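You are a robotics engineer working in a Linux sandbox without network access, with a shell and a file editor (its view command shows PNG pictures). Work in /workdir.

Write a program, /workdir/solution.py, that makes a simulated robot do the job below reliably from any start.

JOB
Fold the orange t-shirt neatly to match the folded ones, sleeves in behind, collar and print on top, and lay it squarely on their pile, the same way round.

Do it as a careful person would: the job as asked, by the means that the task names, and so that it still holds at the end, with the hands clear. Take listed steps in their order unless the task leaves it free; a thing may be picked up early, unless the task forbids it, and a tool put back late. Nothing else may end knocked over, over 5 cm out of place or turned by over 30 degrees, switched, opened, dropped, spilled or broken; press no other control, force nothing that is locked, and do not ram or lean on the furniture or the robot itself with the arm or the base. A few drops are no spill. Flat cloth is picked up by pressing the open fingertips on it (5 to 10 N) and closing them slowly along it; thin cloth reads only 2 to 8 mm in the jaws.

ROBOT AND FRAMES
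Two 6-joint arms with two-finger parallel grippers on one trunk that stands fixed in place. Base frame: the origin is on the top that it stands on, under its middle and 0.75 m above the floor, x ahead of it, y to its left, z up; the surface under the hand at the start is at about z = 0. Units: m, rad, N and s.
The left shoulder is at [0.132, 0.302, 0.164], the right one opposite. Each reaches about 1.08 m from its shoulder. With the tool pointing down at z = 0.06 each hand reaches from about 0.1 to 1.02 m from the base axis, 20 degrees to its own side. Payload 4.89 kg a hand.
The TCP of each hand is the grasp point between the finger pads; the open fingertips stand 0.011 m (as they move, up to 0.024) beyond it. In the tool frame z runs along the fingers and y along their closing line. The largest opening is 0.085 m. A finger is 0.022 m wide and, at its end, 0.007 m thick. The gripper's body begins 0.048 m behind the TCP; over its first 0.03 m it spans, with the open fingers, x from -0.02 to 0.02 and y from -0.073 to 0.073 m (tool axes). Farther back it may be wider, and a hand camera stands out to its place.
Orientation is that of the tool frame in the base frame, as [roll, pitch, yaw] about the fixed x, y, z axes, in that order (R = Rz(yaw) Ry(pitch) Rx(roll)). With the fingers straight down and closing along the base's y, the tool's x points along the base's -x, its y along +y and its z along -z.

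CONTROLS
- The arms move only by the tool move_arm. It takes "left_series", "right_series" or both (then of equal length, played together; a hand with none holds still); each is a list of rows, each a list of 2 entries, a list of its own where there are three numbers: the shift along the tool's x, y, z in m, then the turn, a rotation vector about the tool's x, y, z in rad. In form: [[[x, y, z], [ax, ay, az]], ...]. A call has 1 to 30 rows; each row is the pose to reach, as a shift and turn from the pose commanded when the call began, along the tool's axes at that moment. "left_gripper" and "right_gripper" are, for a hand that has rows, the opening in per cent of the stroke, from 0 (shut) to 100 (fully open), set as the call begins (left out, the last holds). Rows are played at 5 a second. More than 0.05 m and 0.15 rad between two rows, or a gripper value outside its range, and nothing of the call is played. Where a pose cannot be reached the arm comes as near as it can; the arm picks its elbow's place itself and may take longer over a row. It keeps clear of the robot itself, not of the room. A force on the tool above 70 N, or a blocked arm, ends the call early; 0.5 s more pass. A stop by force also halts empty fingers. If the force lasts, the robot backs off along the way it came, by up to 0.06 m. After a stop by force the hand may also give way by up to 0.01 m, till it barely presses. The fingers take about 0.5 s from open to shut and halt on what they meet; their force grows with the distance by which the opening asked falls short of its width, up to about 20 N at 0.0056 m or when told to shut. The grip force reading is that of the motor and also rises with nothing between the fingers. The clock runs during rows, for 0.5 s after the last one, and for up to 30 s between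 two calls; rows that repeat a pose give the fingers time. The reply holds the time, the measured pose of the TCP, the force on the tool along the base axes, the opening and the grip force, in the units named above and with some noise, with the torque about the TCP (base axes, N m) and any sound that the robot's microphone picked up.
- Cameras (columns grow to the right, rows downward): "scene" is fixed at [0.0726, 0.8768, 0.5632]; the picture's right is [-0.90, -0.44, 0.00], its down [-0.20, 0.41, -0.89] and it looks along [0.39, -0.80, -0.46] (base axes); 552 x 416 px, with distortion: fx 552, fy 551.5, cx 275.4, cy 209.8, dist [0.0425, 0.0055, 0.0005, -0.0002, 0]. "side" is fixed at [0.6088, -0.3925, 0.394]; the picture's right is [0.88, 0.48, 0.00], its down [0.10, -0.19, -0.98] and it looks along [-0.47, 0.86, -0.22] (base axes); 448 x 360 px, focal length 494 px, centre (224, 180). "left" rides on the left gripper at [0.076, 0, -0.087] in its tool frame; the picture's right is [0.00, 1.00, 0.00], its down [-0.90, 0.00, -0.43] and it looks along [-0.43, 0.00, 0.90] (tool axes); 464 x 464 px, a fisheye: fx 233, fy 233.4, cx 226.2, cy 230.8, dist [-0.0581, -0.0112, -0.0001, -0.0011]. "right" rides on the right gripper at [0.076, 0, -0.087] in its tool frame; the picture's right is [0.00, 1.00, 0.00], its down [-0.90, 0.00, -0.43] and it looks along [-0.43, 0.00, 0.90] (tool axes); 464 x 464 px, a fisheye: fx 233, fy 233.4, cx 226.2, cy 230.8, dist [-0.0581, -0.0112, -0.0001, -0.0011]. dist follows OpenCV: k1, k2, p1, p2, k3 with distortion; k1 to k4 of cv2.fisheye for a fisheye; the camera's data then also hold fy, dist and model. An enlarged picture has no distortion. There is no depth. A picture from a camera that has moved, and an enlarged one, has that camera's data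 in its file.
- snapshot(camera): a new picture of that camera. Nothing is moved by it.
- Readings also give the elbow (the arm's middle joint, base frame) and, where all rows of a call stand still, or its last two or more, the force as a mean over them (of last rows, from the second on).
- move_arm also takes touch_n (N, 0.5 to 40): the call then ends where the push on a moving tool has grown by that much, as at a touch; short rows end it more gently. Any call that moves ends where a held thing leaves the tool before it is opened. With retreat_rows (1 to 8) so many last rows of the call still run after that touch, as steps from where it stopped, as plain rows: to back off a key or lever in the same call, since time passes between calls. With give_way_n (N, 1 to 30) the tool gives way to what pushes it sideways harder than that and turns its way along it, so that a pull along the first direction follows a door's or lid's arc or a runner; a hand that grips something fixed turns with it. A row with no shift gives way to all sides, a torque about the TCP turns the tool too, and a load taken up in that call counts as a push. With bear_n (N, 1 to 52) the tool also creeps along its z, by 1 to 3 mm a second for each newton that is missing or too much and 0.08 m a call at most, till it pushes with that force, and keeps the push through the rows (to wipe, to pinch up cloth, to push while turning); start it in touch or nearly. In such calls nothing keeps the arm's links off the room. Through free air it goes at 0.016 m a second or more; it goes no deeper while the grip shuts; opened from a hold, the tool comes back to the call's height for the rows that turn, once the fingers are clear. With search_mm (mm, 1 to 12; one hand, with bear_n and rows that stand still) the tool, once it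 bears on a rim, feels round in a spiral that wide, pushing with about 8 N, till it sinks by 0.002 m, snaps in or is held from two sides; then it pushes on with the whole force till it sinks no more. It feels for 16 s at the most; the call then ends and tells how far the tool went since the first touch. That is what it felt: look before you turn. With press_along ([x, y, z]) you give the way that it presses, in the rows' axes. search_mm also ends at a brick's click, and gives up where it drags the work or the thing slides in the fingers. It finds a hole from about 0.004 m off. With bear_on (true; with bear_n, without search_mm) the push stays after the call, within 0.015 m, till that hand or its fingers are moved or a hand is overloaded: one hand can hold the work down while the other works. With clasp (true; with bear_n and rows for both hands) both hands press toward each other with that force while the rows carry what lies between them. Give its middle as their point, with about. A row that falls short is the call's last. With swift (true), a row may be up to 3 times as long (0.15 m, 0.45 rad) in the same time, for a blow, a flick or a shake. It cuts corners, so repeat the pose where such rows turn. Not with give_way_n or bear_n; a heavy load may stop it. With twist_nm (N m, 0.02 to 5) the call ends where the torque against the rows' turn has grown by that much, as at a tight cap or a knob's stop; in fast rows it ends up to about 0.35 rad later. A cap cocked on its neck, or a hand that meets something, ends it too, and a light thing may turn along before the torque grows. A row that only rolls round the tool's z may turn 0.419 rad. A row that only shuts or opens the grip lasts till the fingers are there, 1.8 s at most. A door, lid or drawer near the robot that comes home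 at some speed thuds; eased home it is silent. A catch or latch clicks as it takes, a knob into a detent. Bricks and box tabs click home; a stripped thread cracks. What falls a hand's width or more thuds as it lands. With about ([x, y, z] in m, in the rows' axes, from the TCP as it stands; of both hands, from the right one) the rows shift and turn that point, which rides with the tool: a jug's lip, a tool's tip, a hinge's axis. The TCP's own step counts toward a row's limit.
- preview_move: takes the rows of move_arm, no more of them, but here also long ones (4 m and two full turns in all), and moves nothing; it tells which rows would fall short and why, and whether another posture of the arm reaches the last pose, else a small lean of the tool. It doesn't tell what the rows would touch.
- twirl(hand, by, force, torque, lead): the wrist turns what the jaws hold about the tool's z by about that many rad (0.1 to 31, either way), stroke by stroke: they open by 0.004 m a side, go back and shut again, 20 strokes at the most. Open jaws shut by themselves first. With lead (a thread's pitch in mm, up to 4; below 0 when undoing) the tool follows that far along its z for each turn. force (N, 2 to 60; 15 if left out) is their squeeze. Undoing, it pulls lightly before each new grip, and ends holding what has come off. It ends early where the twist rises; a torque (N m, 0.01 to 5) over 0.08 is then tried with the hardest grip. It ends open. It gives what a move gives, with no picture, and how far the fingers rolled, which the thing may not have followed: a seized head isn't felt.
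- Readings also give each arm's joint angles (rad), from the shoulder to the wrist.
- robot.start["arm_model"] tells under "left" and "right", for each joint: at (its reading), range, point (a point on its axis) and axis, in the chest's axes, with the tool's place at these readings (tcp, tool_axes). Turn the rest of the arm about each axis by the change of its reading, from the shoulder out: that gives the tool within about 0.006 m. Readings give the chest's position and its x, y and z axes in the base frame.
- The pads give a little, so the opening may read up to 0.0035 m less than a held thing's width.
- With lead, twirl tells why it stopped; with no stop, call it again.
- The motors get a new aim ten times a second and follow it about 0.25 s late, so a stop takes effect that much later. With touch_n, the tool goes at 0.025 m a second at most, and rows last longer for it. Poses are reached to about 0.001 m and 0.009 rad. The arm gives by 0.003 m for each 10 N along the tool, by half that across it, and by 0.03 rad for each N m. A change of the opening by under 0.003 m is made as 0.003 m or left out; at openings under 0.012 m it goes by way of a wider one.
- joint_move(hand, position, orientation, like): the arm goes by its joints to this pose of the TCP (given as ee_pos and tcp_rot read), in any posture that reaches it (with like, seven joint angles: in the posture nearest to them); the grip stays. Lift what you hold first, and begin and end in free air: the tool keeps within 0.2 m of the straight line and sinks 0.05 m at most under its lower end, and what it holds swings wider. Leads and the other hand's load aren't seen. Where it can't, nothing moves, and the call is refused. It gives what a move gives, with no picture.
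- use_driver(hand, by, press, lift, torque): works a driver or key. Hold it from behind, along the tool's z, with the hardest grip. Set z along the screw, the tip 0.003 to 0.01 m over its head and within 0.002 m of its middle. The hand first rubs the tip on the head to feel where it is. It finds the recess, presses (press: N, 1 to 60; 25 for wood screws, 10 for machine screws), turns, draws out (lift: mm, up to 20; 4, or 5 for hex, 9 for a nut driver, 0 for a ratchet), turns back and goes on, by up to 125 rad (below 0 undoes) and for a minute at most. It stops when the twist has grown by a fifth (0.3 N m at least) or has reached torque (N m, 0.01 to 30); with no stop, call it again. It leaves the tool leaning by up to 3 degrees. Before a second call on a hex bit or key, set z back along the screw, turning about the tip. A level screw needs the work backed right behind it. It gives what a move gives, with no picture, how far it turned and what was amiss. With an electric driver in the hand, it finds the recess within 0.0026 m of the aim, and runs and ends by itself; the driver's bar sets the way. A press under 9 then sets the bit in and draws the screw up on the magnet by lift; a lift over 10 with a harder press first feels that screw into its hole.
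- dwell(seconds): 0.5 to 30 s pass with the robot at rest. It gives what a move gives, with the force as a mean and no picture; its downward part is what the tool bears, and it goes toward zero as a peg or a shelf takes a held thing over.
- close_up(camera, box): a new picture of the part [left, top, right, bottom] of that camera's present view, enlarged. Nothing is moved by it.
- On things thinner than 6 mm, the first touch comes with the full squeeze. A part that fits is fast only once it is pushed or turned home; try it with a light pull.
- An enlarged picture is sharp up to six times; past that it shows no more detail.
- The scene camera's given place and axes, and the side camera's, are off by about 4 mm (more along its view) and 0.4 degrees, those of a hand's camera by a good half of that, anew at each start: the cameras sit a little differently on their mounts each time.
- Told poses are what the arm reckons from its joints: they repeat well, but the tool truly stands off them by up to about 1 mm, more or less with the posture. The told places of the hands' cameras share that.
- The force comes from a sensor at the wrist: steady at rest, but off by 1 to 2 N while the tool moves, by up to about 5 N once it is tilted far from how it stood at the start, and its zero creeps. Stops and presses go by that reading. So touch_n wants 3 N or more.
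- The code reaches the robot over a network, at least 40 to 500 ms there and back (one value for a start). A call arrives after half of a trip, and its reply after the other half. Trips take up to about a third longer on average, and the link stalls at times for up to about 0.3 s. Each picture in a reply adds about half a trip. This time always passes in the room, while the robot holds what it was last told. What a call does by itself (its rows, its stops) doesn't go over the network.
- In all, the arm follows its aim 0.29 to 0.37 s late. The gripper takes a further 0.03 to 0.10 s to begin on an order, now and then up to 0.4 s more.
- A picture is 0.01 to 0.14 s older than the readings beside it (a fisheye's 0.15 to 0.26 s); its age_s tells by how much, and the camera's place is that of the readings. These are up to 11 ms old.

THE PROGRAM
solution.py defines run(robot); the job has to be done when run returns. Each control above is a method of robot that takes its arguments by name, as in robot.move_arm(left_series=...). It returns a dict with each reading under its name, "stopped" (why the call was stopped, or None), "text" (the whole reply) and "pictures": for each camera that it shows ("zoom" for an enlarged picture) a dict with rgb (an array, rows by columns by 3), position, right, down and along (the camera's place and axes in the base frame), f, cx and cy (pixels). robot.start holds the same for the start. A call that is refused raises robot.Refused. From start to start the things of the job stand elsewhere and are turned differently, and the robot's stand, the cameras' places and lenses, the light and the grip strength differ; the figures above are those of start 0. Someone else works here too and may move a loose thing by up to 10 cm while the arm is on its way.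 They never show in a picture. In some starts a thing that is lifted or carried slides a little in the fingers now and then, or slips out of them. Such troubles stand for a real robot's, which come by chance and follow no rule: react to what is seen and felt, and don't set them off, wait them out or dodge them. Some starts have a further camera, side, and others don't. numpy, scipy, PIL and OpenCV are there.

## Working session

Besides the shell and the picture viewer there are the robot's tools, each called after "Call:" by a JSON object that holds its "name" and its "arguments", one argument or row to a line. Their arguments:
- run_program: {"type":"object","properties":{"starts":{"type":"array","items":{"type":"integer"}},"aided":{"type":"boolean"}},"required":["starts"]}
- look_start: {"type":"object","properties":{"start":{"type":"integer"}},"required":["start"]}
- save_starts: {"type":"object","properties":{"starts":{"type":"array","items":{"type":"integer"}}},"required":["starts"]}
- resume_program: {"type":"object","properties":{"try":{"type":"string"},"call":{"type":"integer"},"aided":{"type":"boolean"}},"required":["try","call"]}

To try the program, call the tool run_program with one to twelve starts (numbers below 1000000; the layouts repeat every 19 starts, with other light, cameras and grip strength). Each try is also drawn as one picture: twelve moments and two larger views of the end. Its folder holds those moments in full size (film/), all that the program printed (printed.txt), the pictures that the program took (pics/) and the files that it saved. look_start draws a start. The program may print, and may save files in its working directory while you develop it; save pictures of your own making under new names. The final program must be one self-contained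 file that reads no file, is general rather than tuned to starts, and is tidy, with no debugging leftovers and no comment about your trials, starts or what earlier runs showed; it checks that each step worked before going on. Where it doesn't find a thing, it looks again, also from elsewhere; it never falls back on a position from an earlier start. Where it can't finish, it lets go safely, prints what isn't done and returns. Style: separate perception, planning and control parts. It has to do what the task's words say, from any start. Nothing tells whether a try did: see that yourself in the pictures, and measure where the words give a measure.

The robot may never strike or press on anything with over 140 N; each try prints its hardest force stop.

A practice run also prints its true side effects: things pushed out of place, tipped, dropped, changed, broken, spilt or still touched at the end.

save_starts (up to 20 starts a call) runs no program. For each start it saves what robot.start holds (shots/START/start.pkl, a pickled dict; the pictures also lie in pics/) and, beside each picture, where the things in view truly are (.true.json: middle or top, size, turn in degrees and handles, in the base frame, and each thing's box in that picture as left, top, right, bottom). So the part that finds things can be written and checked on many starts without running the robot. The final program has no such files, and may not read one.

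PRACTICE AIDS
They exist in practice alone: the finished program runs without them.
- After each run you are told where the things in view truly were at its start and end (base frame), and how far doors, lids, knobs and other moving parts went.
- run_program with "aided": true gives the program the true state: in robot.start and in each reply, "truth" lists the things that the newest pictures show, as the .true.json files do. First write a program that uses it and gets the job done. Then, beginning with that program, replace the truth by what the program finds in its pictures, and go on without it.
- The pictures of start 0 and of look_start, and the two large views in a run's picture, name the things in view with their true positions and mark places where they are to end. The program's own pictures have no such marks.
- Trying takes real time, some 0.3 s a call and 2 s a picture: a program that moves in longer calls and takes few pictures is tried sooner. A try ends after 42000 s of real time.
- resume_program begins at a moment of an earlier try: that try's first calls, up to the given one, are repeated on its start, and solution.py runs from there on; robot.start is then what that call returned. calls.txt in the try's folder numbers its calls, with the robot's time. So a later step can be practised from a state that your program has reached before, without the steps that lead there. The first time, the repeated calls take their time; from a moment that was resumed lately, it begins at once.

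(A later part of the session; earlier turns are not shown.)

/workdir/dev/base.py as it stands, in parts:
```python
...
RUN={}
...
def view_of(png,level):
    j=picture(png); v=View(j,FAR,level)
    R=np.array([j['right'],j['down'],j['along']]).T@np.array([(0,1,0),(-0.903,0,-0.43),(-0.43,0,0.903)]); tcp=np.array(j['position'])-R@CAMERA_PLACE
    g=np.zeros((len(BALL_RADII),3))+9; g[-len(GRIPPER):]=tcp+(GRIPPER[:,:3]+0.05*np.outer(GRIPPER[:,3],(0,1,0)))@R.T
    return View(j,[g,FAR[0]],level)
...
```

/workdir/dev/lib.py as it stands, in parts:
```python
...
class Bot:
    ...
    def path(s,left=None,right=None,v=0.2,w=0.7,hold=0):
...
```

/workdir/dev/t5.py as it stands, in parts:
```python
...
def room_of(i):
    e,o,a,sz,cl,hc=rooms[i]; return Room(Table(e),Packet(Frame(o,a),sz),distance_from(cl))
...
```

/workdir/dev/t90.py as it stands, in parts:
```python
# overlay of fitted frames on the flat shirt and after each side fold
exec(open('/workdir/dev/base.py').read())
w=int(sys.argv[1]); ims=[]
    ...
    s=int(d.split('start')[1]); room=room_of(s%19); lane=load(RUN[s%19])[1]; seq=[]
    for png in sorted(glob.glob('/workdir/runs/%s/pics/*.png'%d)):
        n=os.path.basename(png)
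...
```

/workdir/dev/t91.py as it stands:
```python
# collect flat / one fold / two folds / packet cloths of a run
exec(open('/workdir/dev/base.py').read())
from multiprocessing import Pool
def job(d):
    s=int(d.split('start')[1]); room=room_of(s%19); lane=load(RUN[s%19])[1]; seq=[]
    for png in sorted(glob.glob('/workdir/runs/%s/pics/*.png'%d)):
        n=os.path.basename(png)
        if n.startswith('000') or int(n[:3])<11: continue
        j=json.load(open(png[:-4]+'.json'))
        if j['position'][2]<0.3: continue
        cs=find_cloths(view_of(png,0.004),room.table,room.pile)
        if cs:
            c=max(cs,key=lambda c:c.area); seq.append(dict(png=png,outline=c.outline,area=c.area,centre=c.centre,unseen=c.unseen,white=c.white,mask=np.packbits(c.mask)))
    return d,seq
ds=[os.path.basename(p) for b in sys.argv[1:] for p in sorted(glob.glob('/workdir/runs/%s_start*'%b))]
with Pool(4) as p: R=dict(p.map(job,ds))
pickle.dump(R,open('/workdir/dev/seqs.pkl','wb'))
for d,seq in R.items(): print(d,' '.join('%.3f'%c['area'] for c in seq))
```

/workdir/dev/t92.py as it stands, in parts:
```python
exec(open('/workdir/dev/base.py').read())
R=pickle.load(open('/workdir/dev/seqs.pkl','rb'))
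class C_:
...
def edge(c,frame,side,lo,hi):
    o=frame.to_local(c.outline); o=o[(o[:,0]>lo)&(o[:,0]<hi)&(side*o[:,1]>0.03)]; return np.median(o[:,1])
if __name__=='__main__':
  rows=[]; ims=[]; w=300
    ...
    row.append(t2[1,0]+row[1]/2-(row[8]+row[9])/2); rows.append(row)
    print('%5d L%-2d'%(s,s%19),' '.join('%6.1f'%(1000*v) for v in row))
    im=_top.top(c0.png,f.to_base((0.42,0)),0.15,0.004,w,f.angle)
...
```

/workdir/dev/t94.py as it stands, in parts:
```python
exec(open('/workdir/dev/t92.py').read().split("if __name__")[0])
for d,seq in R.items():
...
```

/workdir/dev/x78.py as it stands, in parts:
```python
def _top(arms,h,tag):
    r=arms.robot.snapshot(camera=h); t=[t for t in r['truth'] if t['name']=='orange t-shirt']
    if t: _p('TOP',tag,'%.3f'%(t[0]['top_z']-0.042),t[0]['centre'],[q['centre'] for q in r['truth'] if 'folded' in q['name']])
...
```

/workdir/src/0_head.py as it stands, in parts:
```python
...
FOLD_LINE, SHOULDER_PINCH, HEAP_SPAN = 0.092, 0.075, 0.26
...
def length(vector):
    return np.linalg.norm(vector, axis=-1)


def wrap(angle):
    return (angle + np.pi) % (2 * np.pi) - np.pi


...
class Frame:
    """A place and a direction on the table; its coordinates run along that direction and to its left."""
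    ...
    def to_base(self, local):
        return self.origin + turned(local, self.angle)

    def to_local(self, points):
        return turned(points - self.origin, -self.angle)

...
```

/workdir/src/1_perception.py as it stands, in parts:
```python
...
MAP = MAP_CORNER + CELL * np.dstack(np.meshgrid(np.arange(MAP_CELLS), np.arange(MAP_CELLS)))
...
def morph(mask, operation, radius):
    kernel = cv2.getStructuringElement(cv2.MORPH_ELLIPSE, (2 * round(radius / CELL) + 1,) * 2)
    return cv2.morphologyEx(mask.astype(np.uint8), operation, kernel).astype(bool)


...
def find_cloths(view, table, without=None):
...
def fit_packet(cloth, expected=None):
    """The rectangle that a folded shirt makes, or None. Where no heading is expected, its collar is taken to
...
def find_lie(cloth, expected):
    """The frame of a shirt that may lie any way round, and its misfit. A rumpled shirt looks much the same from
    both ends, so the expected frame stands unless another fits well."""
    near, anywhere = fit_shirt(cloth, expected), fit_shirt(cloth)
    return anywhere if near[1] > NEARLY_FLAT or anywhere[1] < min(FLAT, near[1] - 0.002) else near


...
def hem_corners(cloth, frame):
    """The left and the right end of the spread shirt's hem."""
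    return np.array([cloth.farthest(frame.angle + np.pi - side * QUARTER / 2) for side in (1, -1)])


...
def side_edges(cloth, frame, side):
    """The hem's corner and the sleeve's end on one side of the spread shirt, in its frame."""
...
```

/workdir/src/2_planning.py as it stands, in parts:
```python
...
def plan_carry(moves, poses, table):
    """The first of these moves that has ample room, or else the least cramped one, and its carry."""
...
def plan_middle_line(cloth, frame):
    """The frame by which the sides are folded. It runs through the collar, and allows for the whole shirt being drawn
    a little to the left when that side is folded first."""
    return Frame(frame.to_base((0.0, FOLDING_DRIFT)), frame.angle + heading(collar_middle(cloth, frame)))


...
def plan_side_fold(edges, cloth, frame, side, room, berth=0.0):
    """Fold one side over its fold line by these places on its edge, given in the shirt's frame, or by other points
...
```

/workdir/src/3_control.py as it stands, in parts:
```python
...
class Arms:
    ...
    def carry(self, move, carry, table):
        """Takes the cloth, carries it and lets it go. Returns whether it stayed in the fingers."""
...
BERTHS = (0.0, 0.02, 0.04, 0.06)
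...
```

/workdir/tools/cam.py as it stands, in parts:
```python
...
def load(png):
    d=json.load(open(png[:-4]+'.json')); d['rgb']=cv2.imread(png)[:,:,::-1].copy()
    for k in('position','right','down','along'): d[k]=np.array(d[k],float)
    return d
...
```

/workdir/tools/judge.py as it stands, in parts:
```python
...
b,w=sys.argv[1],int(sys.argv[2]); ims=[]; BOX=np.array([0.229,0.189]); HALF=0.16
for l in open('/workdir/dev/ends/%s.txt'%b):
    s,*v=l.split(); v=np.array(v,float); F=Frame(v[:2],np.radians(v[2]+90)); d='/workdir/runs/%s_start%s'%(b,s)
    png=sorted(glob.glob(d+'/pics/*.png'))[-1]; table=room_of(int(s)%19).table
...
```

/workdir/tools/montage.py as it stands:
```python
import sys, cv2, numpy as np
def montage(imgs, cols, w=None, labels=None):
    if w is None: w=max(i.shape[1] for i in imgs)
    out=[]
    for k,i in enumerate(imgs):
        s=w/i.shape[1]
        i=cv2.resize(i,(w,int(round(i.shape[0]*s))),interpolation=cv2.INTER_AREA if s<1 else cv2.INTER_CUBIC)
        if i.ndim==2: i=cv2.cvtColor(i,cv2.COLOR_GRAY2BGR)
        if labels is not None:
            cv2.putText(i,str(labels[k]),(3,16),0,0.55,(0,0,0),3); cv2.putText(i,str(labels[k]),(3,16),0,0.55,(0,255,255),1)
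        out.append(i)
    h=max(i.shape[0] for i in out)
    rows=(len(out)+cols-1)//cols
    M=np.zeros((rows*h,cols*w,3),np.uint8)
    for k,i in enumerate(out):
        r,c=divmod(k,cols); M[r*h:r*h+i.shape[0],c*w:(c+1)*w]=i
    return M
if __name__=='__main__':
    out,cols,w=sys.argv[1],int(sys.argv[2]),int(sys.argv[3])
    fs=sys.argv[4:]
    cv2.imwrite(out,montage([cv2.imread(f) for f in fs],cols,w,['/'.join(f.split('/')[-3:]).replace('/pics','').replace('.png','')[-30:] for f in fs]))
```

View /workdir/viz/a.png

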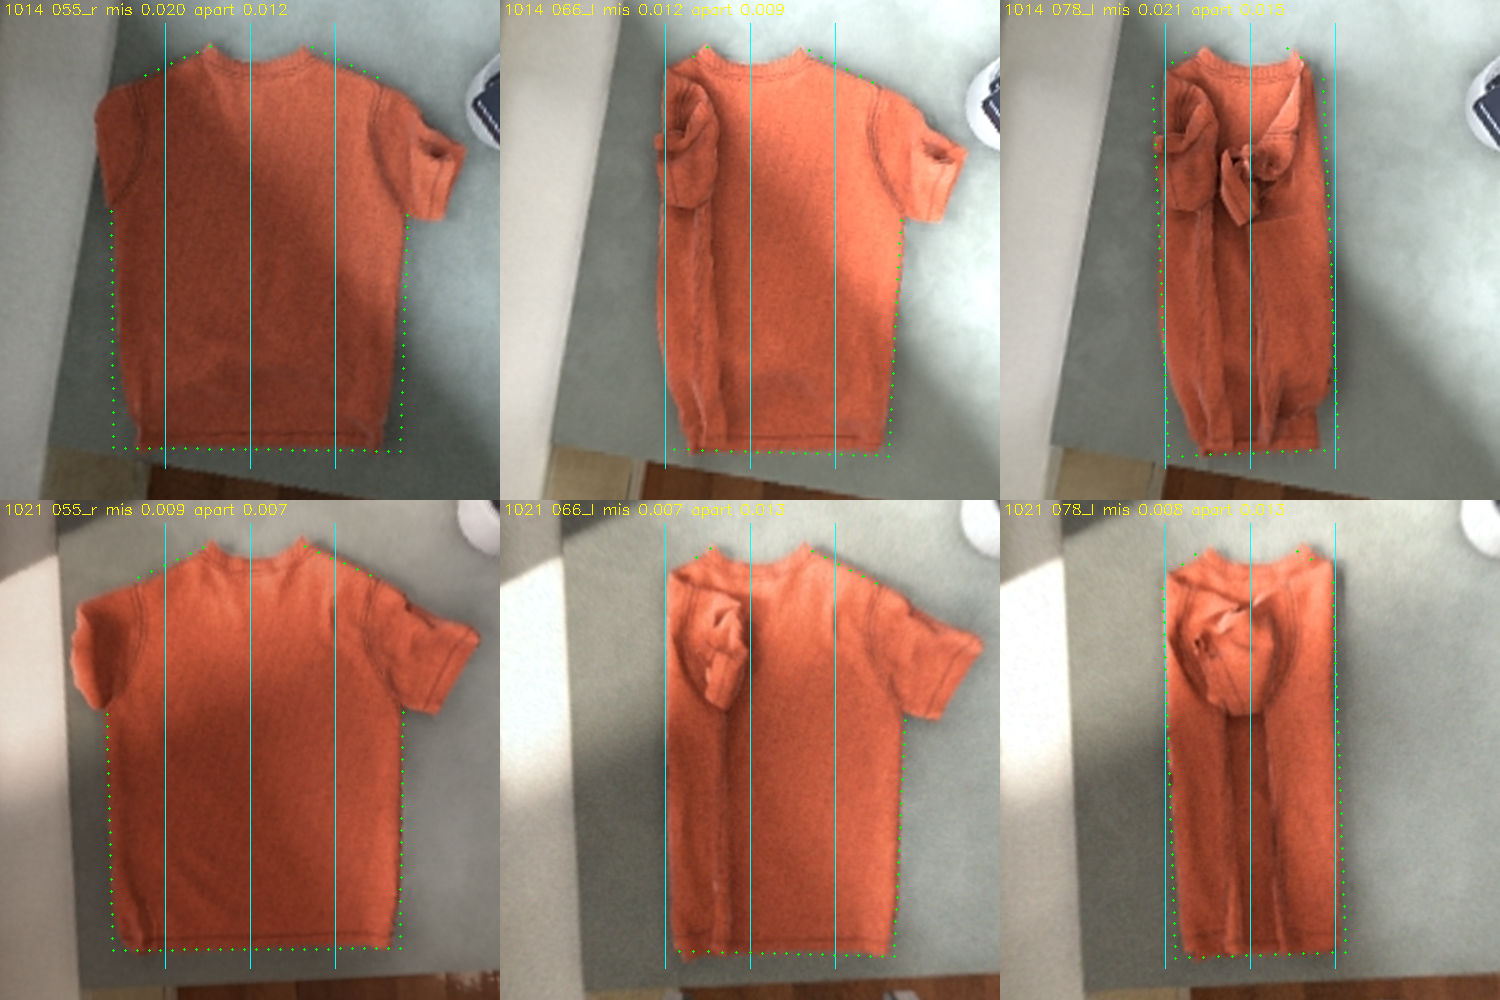

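```bash
cd /workdir; export OMP_NUM_THREADS=1 OPENBLAS_NUM_THREADS=1; python dev/t91.py 036 045 046 047 > /tmp/seqs.txt; cat > dev/t95.py <<'EOF'
exec(open('/workdir/dev/t92.py').read().split("if __name__")[0])
from multiprocessing import Pool
def job(d):
    seq=R[d]
    s=int(d.split('start')[1]); lane=load(RUN[s%19])[1]; room=room_of(s%19); A=np.array([c['area'] for c in seq])
    try: k=np.flatnonzero(A>0.122)[-1]; k2=k+np.flatnonzero(A[k:]<0.085)[0]
    except IndexError: return d+' none'
    cs=[C_(seq[k]),C_(seq[k+1]),C_(seq[k2])]
    for c in cs: c.inner=MAP[morph(c.mask,cv2.MORPH_ERODE,0.008)]
    f,mis=find_lie(cs[0],lane)
    if d>='047': f=plan_middle_line(cs[0],f)
    out='%5d L%-2d'%(s,s%19)
    for side,c,c2 in ((1,cs[0],cs[1]),(-1,cs[1],cs[2])):
        edges=side_edges(c,f,side); moves=[plan_side_fold(edges,c.inner,f,side,room,b) for b in BERTHS]
        try: move,carry=plan_carry(moves,poses,room.table)
        except Trouble: out+=' no room'; continue
        P=sorted(carry.paths.values(),key=lambda p:f.to_local(p[1,:2])[0]); p=P[1]; a,b=f.to_local(p[1,:2]),f.to_local(p[-3,:2])
        turn=lambda p:np.degrees(wrap(2*(p[1,3]-f.angle))/2)
        out+=' | b%d end %3.0f pinch %3.0f,%3.0f to %4.0f turn %3.0f,%3.0f err top %3.0f sl %3.0f mid %3.0f hem %3.0f'%([m is move for m in moves].index(True),1000*side*edges[1][1],1000*a[0],1000*side*a[1],1000*side*b[1],turn(P[0]),turn(p),*[1000*(side*edge(c2,f,side,lo,hi)-FOLD_LINE) for lo,hi in ((0.36,0.4),(0.28,0.34),(0.16,0.24),(0.01,0.05))])
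    return out
with Pool(3) as p:
    for l in p.map(job,[d for d in R if R[d]]): print(l)
EOF
time python dev/t95.py
```

```text
  342 L0  | b0 end 188 pinch 300,177 to    7 turn   0,  0 err top   1 sl   2 mid   4 hem   0 | b0 end 226 pinch 335,215 to  -31 turn   0,  0 err top  -7 sl  -5 mid  -3 hem  -5
  344 L2  | b0 end 208 pinch 341,197 to  -13 turn   0,  0 err top   2 sl   3 mid   5 hem  -2 | b0 end 194 pinch 331,183 to    1 turn   0,  0 err top -13 sl -11 mid  -8 hem  -8
  345 L3  | b0 end 194 pinch 298,180 to    8 turn   0,-23 err top  -5 sl  -6 mid   1 hem   2 | b0 end 221 pinch 334,210 to  -24 turn   0,  0 err top   0 sl  -3 mid  -2 hem -11
  349 L7  | b0 end 183 pinch 340,172 to   12 turn   0,  0 err top   3 sl   4 mid   7 hem   2 | b0 end 188 pinch 281,177 to    7 turn   0,  0 err top   1 sl -11 mid  -9 hem -13
  350 L8  | b0 end 188 pinch 325,173 to   11 turn   0,  0 err top   6 sl   5 mid   3 hem  -8 | b0 end 209 pinch 310,198 to  -12 turn   0,  0 err top  -8 sl  -7 mid  -7 hem -18
  353 L11 | b0 end 200 pinch 341,185 to   -1 turn   0,  0 err top  -9 sl  -9 mid  -5 hem  -7 | b0 end 236 pinch 317,225 to  -39 turn   0,  0 err top  -5 sl  -5 mid  -4 hem  -8
  354 L12 | b0 end 178 pinch 337,167 to   17 turn   0,  0 err top  -1 sl  -0 mid   4 hem  -5 | b0 end 206 pinch 332,195 to  -11 turn   0,  0 err top   7 sl   4 mid   4 hem -13
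  355 L13 | b0 end 192 pinch 311,181 to    3 turn   0,  0 err top -10 sl  -6 mid  -2 hem  -2 | b0 end 166 pinch 337,155 to   29 turn   0,  0 err top   9 sl   7 mid  -0 hem -11
  356 L14 | b0 end 192 pinch 294,172 to   12 turn   0,  0 err top  -8 sl  -9 mid  -5 hem  -7 | b0 end 223 pinch 331,212 to  -26 turn   0,  0 err top  -6 sl  -5 mid  -3 hem -10
  357 L15 | b0 end 199 pinch 330,174 to   15 turn   0,-23 err top  -7 sl  -4 mid   1 hem  -7 | b0 end 232 pinch 335,221 to  -33 turn   0,  0 err top   2 sl  -2 mid  -6 hem -12
  358 L16 | b0 end 152 pinch 300,141 to   43 turn   0,  0 err top   3 sl   2 mid   4 hem  -3 | b0 end 176 pinch 308,165 to   19 turn   0,  0 err top  10 sl   6 mid   6 hem -13
  359 L17 | b0 end 204 pinch 295,193 to   -9 turn   0,  0 err top  -4 sl  -4 mid  -1 hem   2 | b0 end 226 pinch 307,215 to  -29 turn   0,  0 err top -11 sl -10 mid  -8 hem -14
 1000 L12 | b0 end 187 pinch 313,176 to    8 turn   0,  0 err top  -5 sl  -5 mid  -4 hem -13 | b0 end 249 pinch 334,207 to  -23 turn   0,  0 err top -15 sl -12 mid  -7 hem -20
 1001 L13 | b0 end 200 pinch 292,189 to   -5 turn   0,  0 err top  -8 sl  -6 mid  -3 hem  -1 | b0 end 212 pinch 318,201 to  -17 turn   0,  0 err top   4 sl  -0 mid   1 hem -12
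 1002 L14 | b0 end 187 pinch 342,176 to    8 turn   0,  0 err top  -8 sl  -5 mid  -2 hem  -4 | b0 end 187 pinch 305,176 to    8 turn   0,  0 err top  -5 sl  -4 mid  -5 hem -21
 1003 L15 | b0 end 188 pinch 348,172 to   12 turn   0,  0 err top  -5 sl  -6 mid  -7 hem -13 | b0 end 187 pinch 337,176 to   10 turn   0,  0 err top  11 sl   8 mid   5 hem  -2
 1004 L16 | b0 end 195 pinch 333,184 to    0 turn   0,  0 err top  -7 sl  -4 mid  -2 hem  -5 | b0 end 191 pinch 318,180 to    4 turn   0,  0 err top -14 sl -14 mid  -8 hem -11
 1005 L17 | b0 end 189 pinch 340,178 to    6 turn   0,  0 err top  -9 sl  -7 mid  -2 hem  -2 | b0 end 149 pinch 335,137 to   55 turn   0,-23 err top  13 sl   9 mid   5 hem  -5
 1006 L18 | b0 end 190 pinch 342,179 to    5 turn   0,  0 err top -15 sl -11 mid  -2 hem   2 | b0 end 245 pinch 324,234 to  -48 turn   0,  0 err top   6 sl   3 mid   3 hem   4
 1007 L0  | b0 end 203 pinch 291,192 to   -8 turn   0,  0 err top  -4 sl  -3 mid   0 hem  -4 | b0 end 220 pinch 332,209 to  -25 turn   0,  0 err top -12 sl -10 mid  -6 hem -12
 1008 L1  | b0 end 185 pinch 297,168 to   16 turn   0,  0 err top  -7 sl  -6 mid  -6 hem -15 | b0 end 235 pinch 325,224 to  -38 turn   0,  0 err top  -6 sl  -5 mid  -3 hem  -5
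 1009 L2  | b0 end 189 pinch 331,178 to    6 turn   0,  0 err top   5 sl   5 mid   9 hem   0 | b0 end 197 pinch 322,186 to   -2 turn   0,  0 err top  -8 sl  -9 mid -10 hem -15
 1010 L3  | b0 end 194 pinch 334,175 to    9 turn   0,  0 err top  -1 sl   1 mid   2 hem  -9 | b0 end 236 pinch 324,225 to  -36 turn   0,  0 err top  -7 sl  -4 mid  -7 hem -16
 1011 L4  | b0 end 194 pinch 347,181 to    3 turn   0,  0 err top  -5 sl  -4 mid   3 hem  -3 | b0 end 227 pinch 324,216 to  -27 turn   0,  0 err top  -6 sl  -6 mid  -4 hem  -9
 1012 L5  | b0 end 188 pinch 337,177 to    7 turn   0,  0 err top  -7 sl  -7 mid  -1 hem  -5 | b0 end 233 pinch 338,222 to  -38 turn   0,  0 err top  -0 sl  -2 mid   0 hem   2
 1013 L6  | b0 end 187 pinch 322,176 to    8 turn   0,  0 err top -10 sl  -9 mid  -7 hem -13 | b0 end 214 pinch 329,203 to  -19 turn   0,  0 err top   3 sl   1 mid   4 hem   4
 1014 L7  | b0 end 166 pinch 340,140 to   44 turn   0,  0 err top   2 sl   7 mid   7 hem -17 | b1 end 235 pinch 299,204 to  -12 turn   0,-23 err top -22 sl -15 mid  -5 hem -19
 1015 L8  | b0 end 193 pinch 329,173 to   11 turn   0,  0 err top  -8 sl  -3 mid  -3 hem -17 | b0 end 197 pinch 291,186 to   -2 turn   0,  0 err top   5 sl   0 mid   1 hem  -3
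 1016 L9  | b0 end 187 pinch 342,176 to    8 turn   0,  0 err top  -3 sl  -1 mid   0 hem  -3 | b0 end 212 pinch 332,201 to  -17 turn   0,  0 err top  -0 sl  -4 mid  -4 hem -14
 1017 L10 | b0 end 191 pinch 342,169 to   15 turn   0,  0 err top  -3 sl  -2 mid   4 hem  -5 | b0 end 210 pinch 326,199 to  -12 turn   0,  0 err top  -5 sl  -1 mid   4 hem   6
 1018 L11 | b0 end 191 pinch 333,172 to   12 turn   0,  0 err top  -6 sl  -7 mid  -3 hem  -6 | b0 end 233 pinch 320,222 to  -36 turn   0,  0 err top   3 sl   1 mid   3 hem   3
 1019 L12 | b0 end 190 pinch 297,179 to    5 turn   0,  0 err top  -0 sl  -1 mid   4 hem   8 | b0 end 216 pinch 336,205 to  -21 turn   0,  0 err top  -8 sl  -9 mid  -7 hem -15
 1020 L13 | b0 end 191 pinch 339,180 to    4 turn   0,  0 err top  -5 sl  -4 mid  -3 hem -12 | b0 end 211 pinch 330,200 to  -16 turn   0,  0 err top  -9 sl  -5 mid  -3 hem   0
 1021 L14 | b0 end 193 pinch 320,175 to    9 turn   0,  0 err top  -3 sl  -2 mid  -2 hem  -7 | b0 end 251 pinch 318,240 to  -53 turn   0,  0 err top  -0 sl  -1 mid   1 hem   5
 1022 L15 | b0 end 184 pinch 343,173 to   11 turn   0,  0 err top   0 sl   0 mid   0 hem -10 | b0 end 215 pinch 296,204 to  -18 turn   0,  0 err top   4 sl   2 mid   2 hem  -8
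 1023 L16 | b0 end 189 pinch 292,178 to    6 turn   0,  0 err top  -5 sl  -6 mid  -6 hem -13 | b0 end 239 pinch 336,228 to  -44 turn   0,  0 err top  -1 sl  -2 mid   1 hem   2
real	0m38.253s
user	1m3.503s
sys	0m6.505s
```

```bash
cd /workdir; python - <<'EOF'
import cv2,numpy as np
d='runs/047_start1014/'
ims=[cv2.imread(d+p) for p in ('film/07_177s.png','pics/069_left.png','pics/081_right.png','pics/094_right.png','pics/100_right.png','pics/102_right.png')]
ims=[cv2.resize(i,(int(i.shape[1]*500/i.shape[0]),500)) for i in ims]
W=max(sum(i.shape[1] for i in ims[:3]),sum(i.shape[1] for i in ims[3:]))
rows=[np.hstack(r) for r in (ims[:3],ims[3:])]
cv2.imwrite('viz/a.png',np.vstack([np.pad(r,((0,0),(0,W-r.shape[1]),(0,0))) for r in rows]))
EOF
```

```text
(no output)
```

View /workdir/viz/a.png

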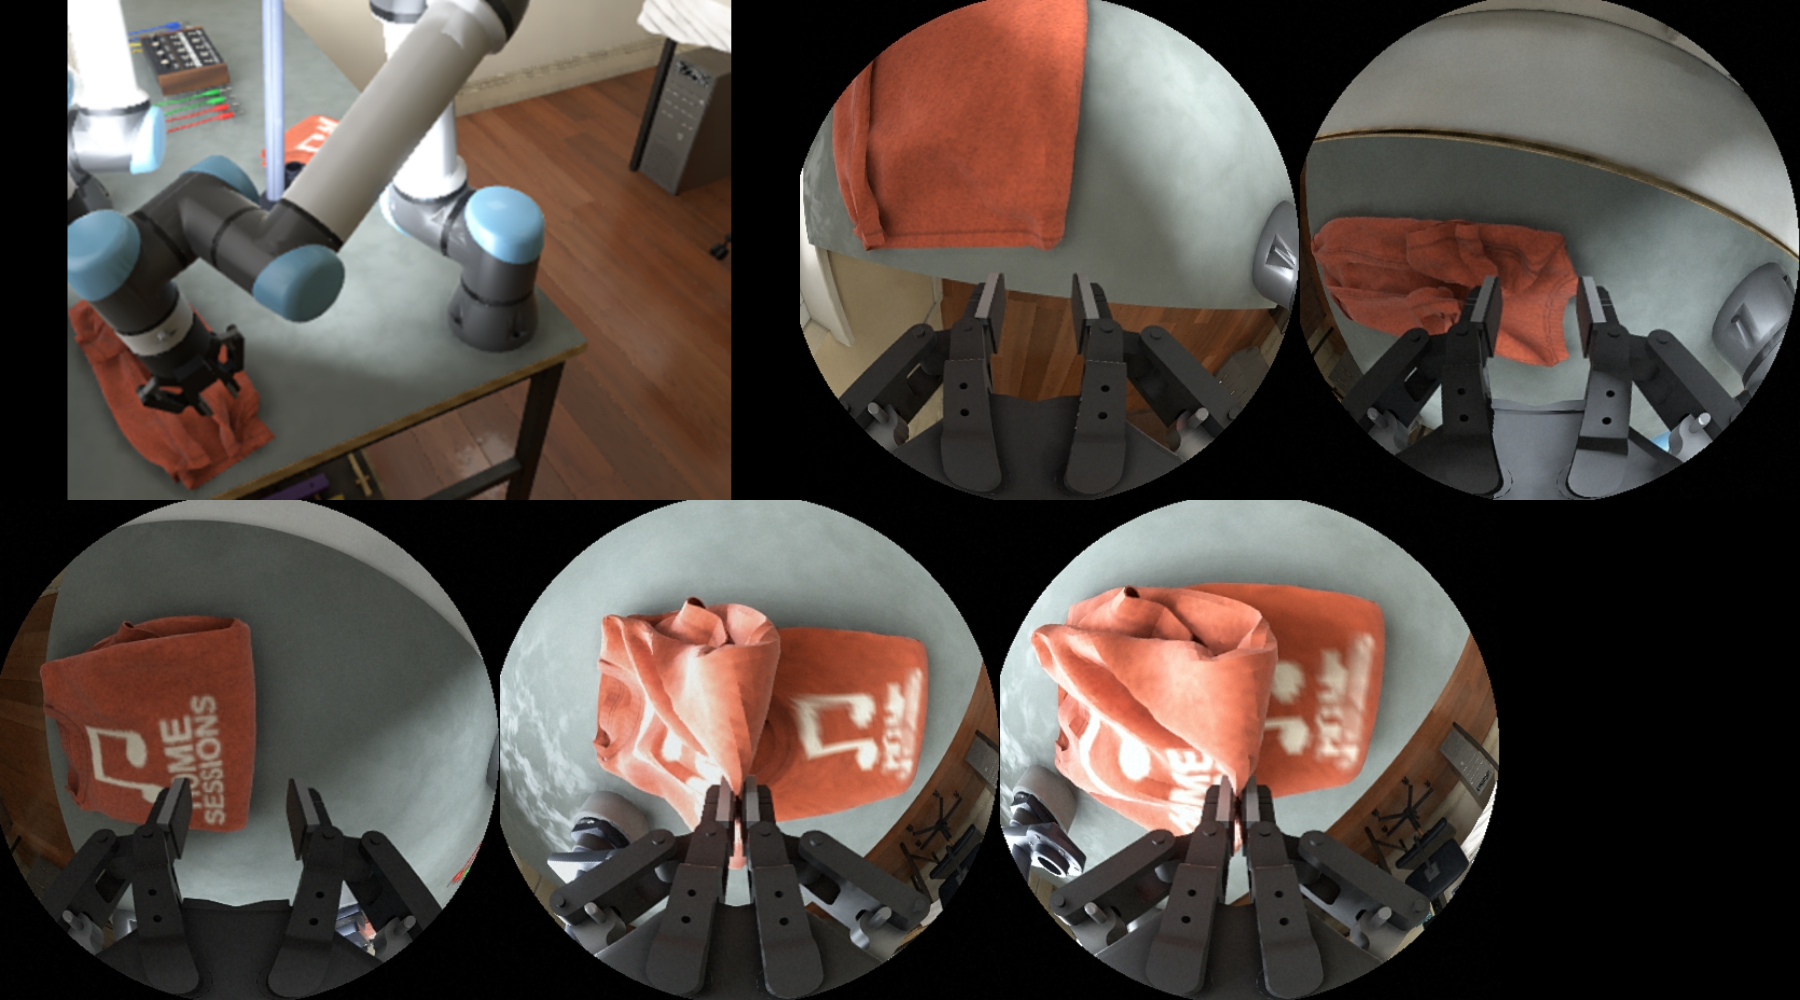

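```bash
cd /workdir; export OMP_NUM_THREADS=1 OPENBLAS_NUM_THREADS=1; cat > tools/ba.py <<'EOF'
# ba.py batch px starts... : packet on the table, on the pile before smoothing, and at the end -> viz/a.png
exec(open('/workdir/dev/base.py').read())
R=pickle.load(open('/workdir/dev/seqs.pkl','rb'))
b,w=sys.argv[1],int(sys.argv[2]); ims=[]; BOX=np.array([0.229,0.189]); HALF=0.15
for l in open('/workdir/dev/ends/%s.txt'%b):
    s,*v=l.split()
    if sys.argv[3:] and s not in sys.argv[3:]: continue
    v=np.array(v,float); F=Frame(v[:2],np.radians(v[2]+90)); d='%s_start%s'%(b,s); room=room_of(int(s)%19); lane=load(RUN[int(s)%19])[1]
    seq=R[d]; A=np.array([c['area'] for c in seq]); k=np.flatnonzero(A>0.06)[-1]+1; png=seq[k]['png']
    c=max(find_cloths(view_of(png,0.012),room.table,room.pile),key=lambda c:c.area); p=fit_packet(c,lane.angle+np.pi)
    row=[_top.top(png,p.frame.origin,HALF,0.012,w,p.frame.angle)]
    pngs=sorted(glob.glob('/workdir/runs/%s/pics/*.png'%d)); n=[int(os.path.basename(x)[:3]) for x in pngs]
    gap=max(i for i in range(len(n)-1) if n[i+1]-n[i]>=9)
    row+=[_top.top(x,F.origin,HALF,0.05,w,F.angle) for x in (pngs[gap],pngs[-1])]
    for im in row:
        h=BOX/2*w/HALF/2; cv2.rectangle(im,(int(w/2-h[1]),int(w/2-h[0])),(int(w/2+h[1]),int(w/2+h[0])),(255,255,0),1); cv2.putText(im,s,(3,14),0,0.5,(0,255,255),1)
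    ims+=row
cv2.imwrite('/workdir/viz/a.png',montage(ims,6,w))
EOF
python tools/ba.py 047 290
```

```text
(no output)
```

View /workdir/viz/a.png

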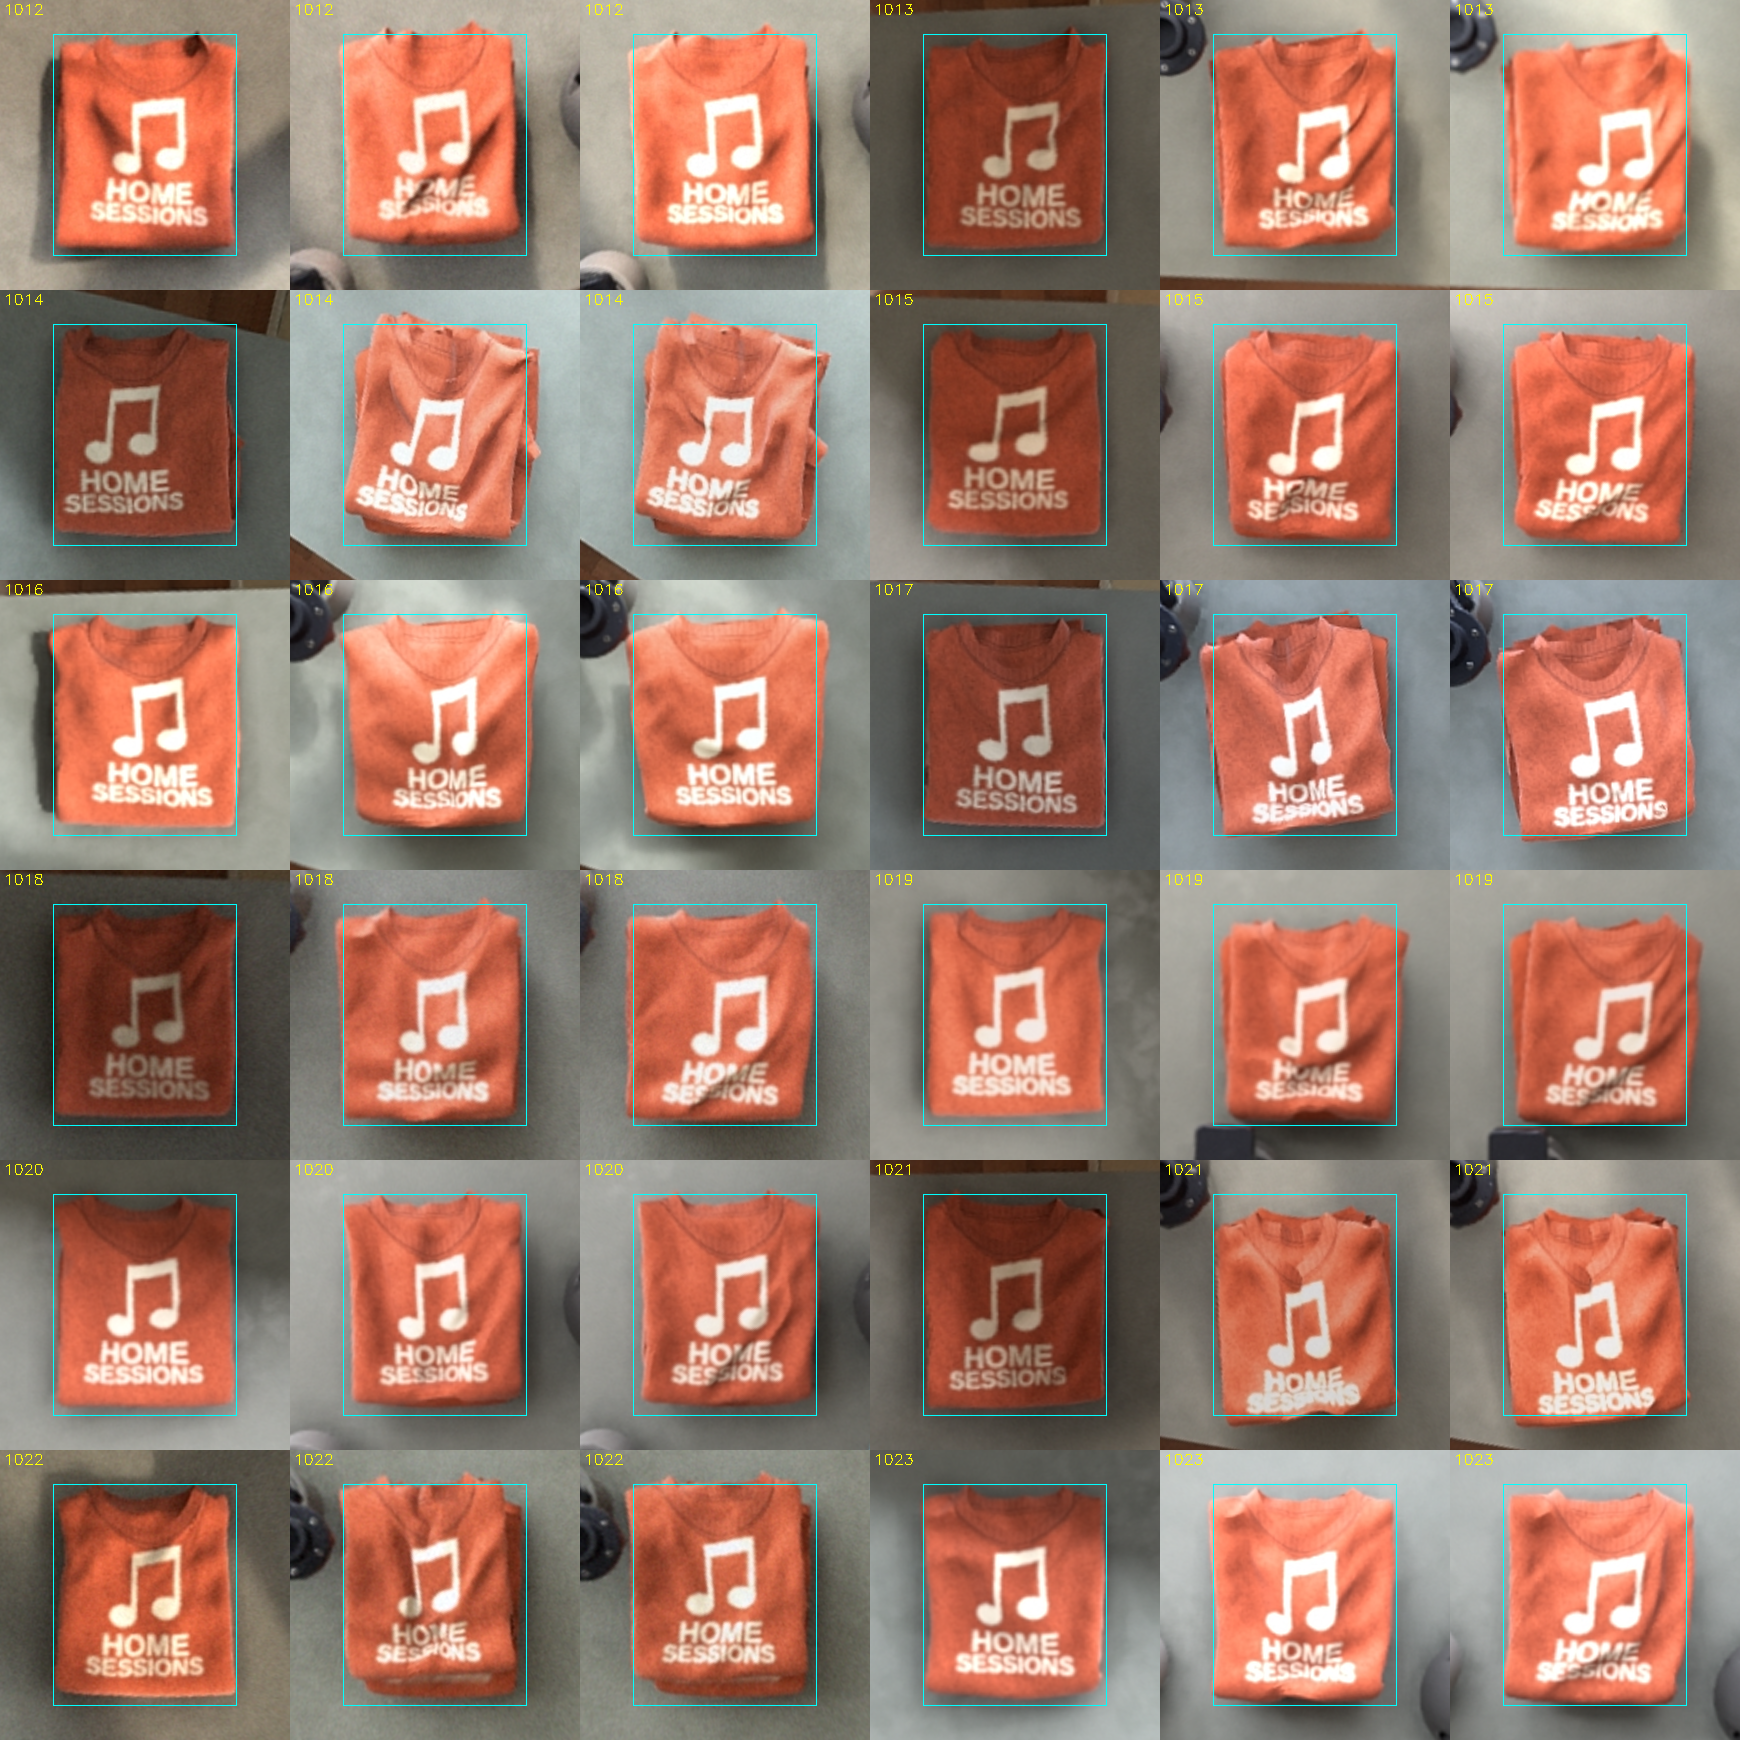

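```bash
cd /workdir; export OMP_NUM_THREADS=1 OPENBLAS_NUM_THREADS=1; cat > dev/t96.py <<'EOF'
exec(open('/workdir/dev/t92.py').read().split("if __name__")[0])
ims=[]; w=290
for d,seq in R.items():
    if not seq: continue
    s=int(d.split('start')[1]); lane=load(RUN[s%19])[1]; A=np.array([c['area'] for c in seq])
    k=np.flatnonzero(A>0.122)[-1]; c=C_(seq[k]); f,mis=find_lie(c,lane); h=f.to_local(hem_corners(c,f))
    ends=[sg*side_edges(c,f,sg)[1][1] for sg in (1,-1)]
    print('%5d L%-2d misfit %.3f area %.3f hem %.3f ends %.3f %.3f'%(s,s%19,mis,c.area,length(h[0]-h[1]),*ends))
    im=_top.top(c.png,f.to_base((0.22,0)),0.27,0.004,w,f.angle); cv2.putText(im,'%d %.3f'%(s,mis),(3,14),0,0.5,(0,255,255),1); ims.append((mis,im))
cv2.imwrite('/workdir/viz/a.png',montage([im for m,im in sorted(ims,key=lambda p:p[0])],6,w))
EOF
python dev/t96.py | sort -k4
```

```text
Traceback (most recent call last):
  File "/workdir/dev/t96.py", line 6, in <module>
    k=np.flatnonzero(A>0.122)[-1]; c=C_(seq[k]); f,mis=find_lie(c,lane); h=f.to_local(hem_corners(c,f))
                                                                                      ~~~~~~~~~~~^^^^^
  File "<string>", line 284, in hem_corners
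AttributeError: 'C_' object has no attribute 'farthest'
```

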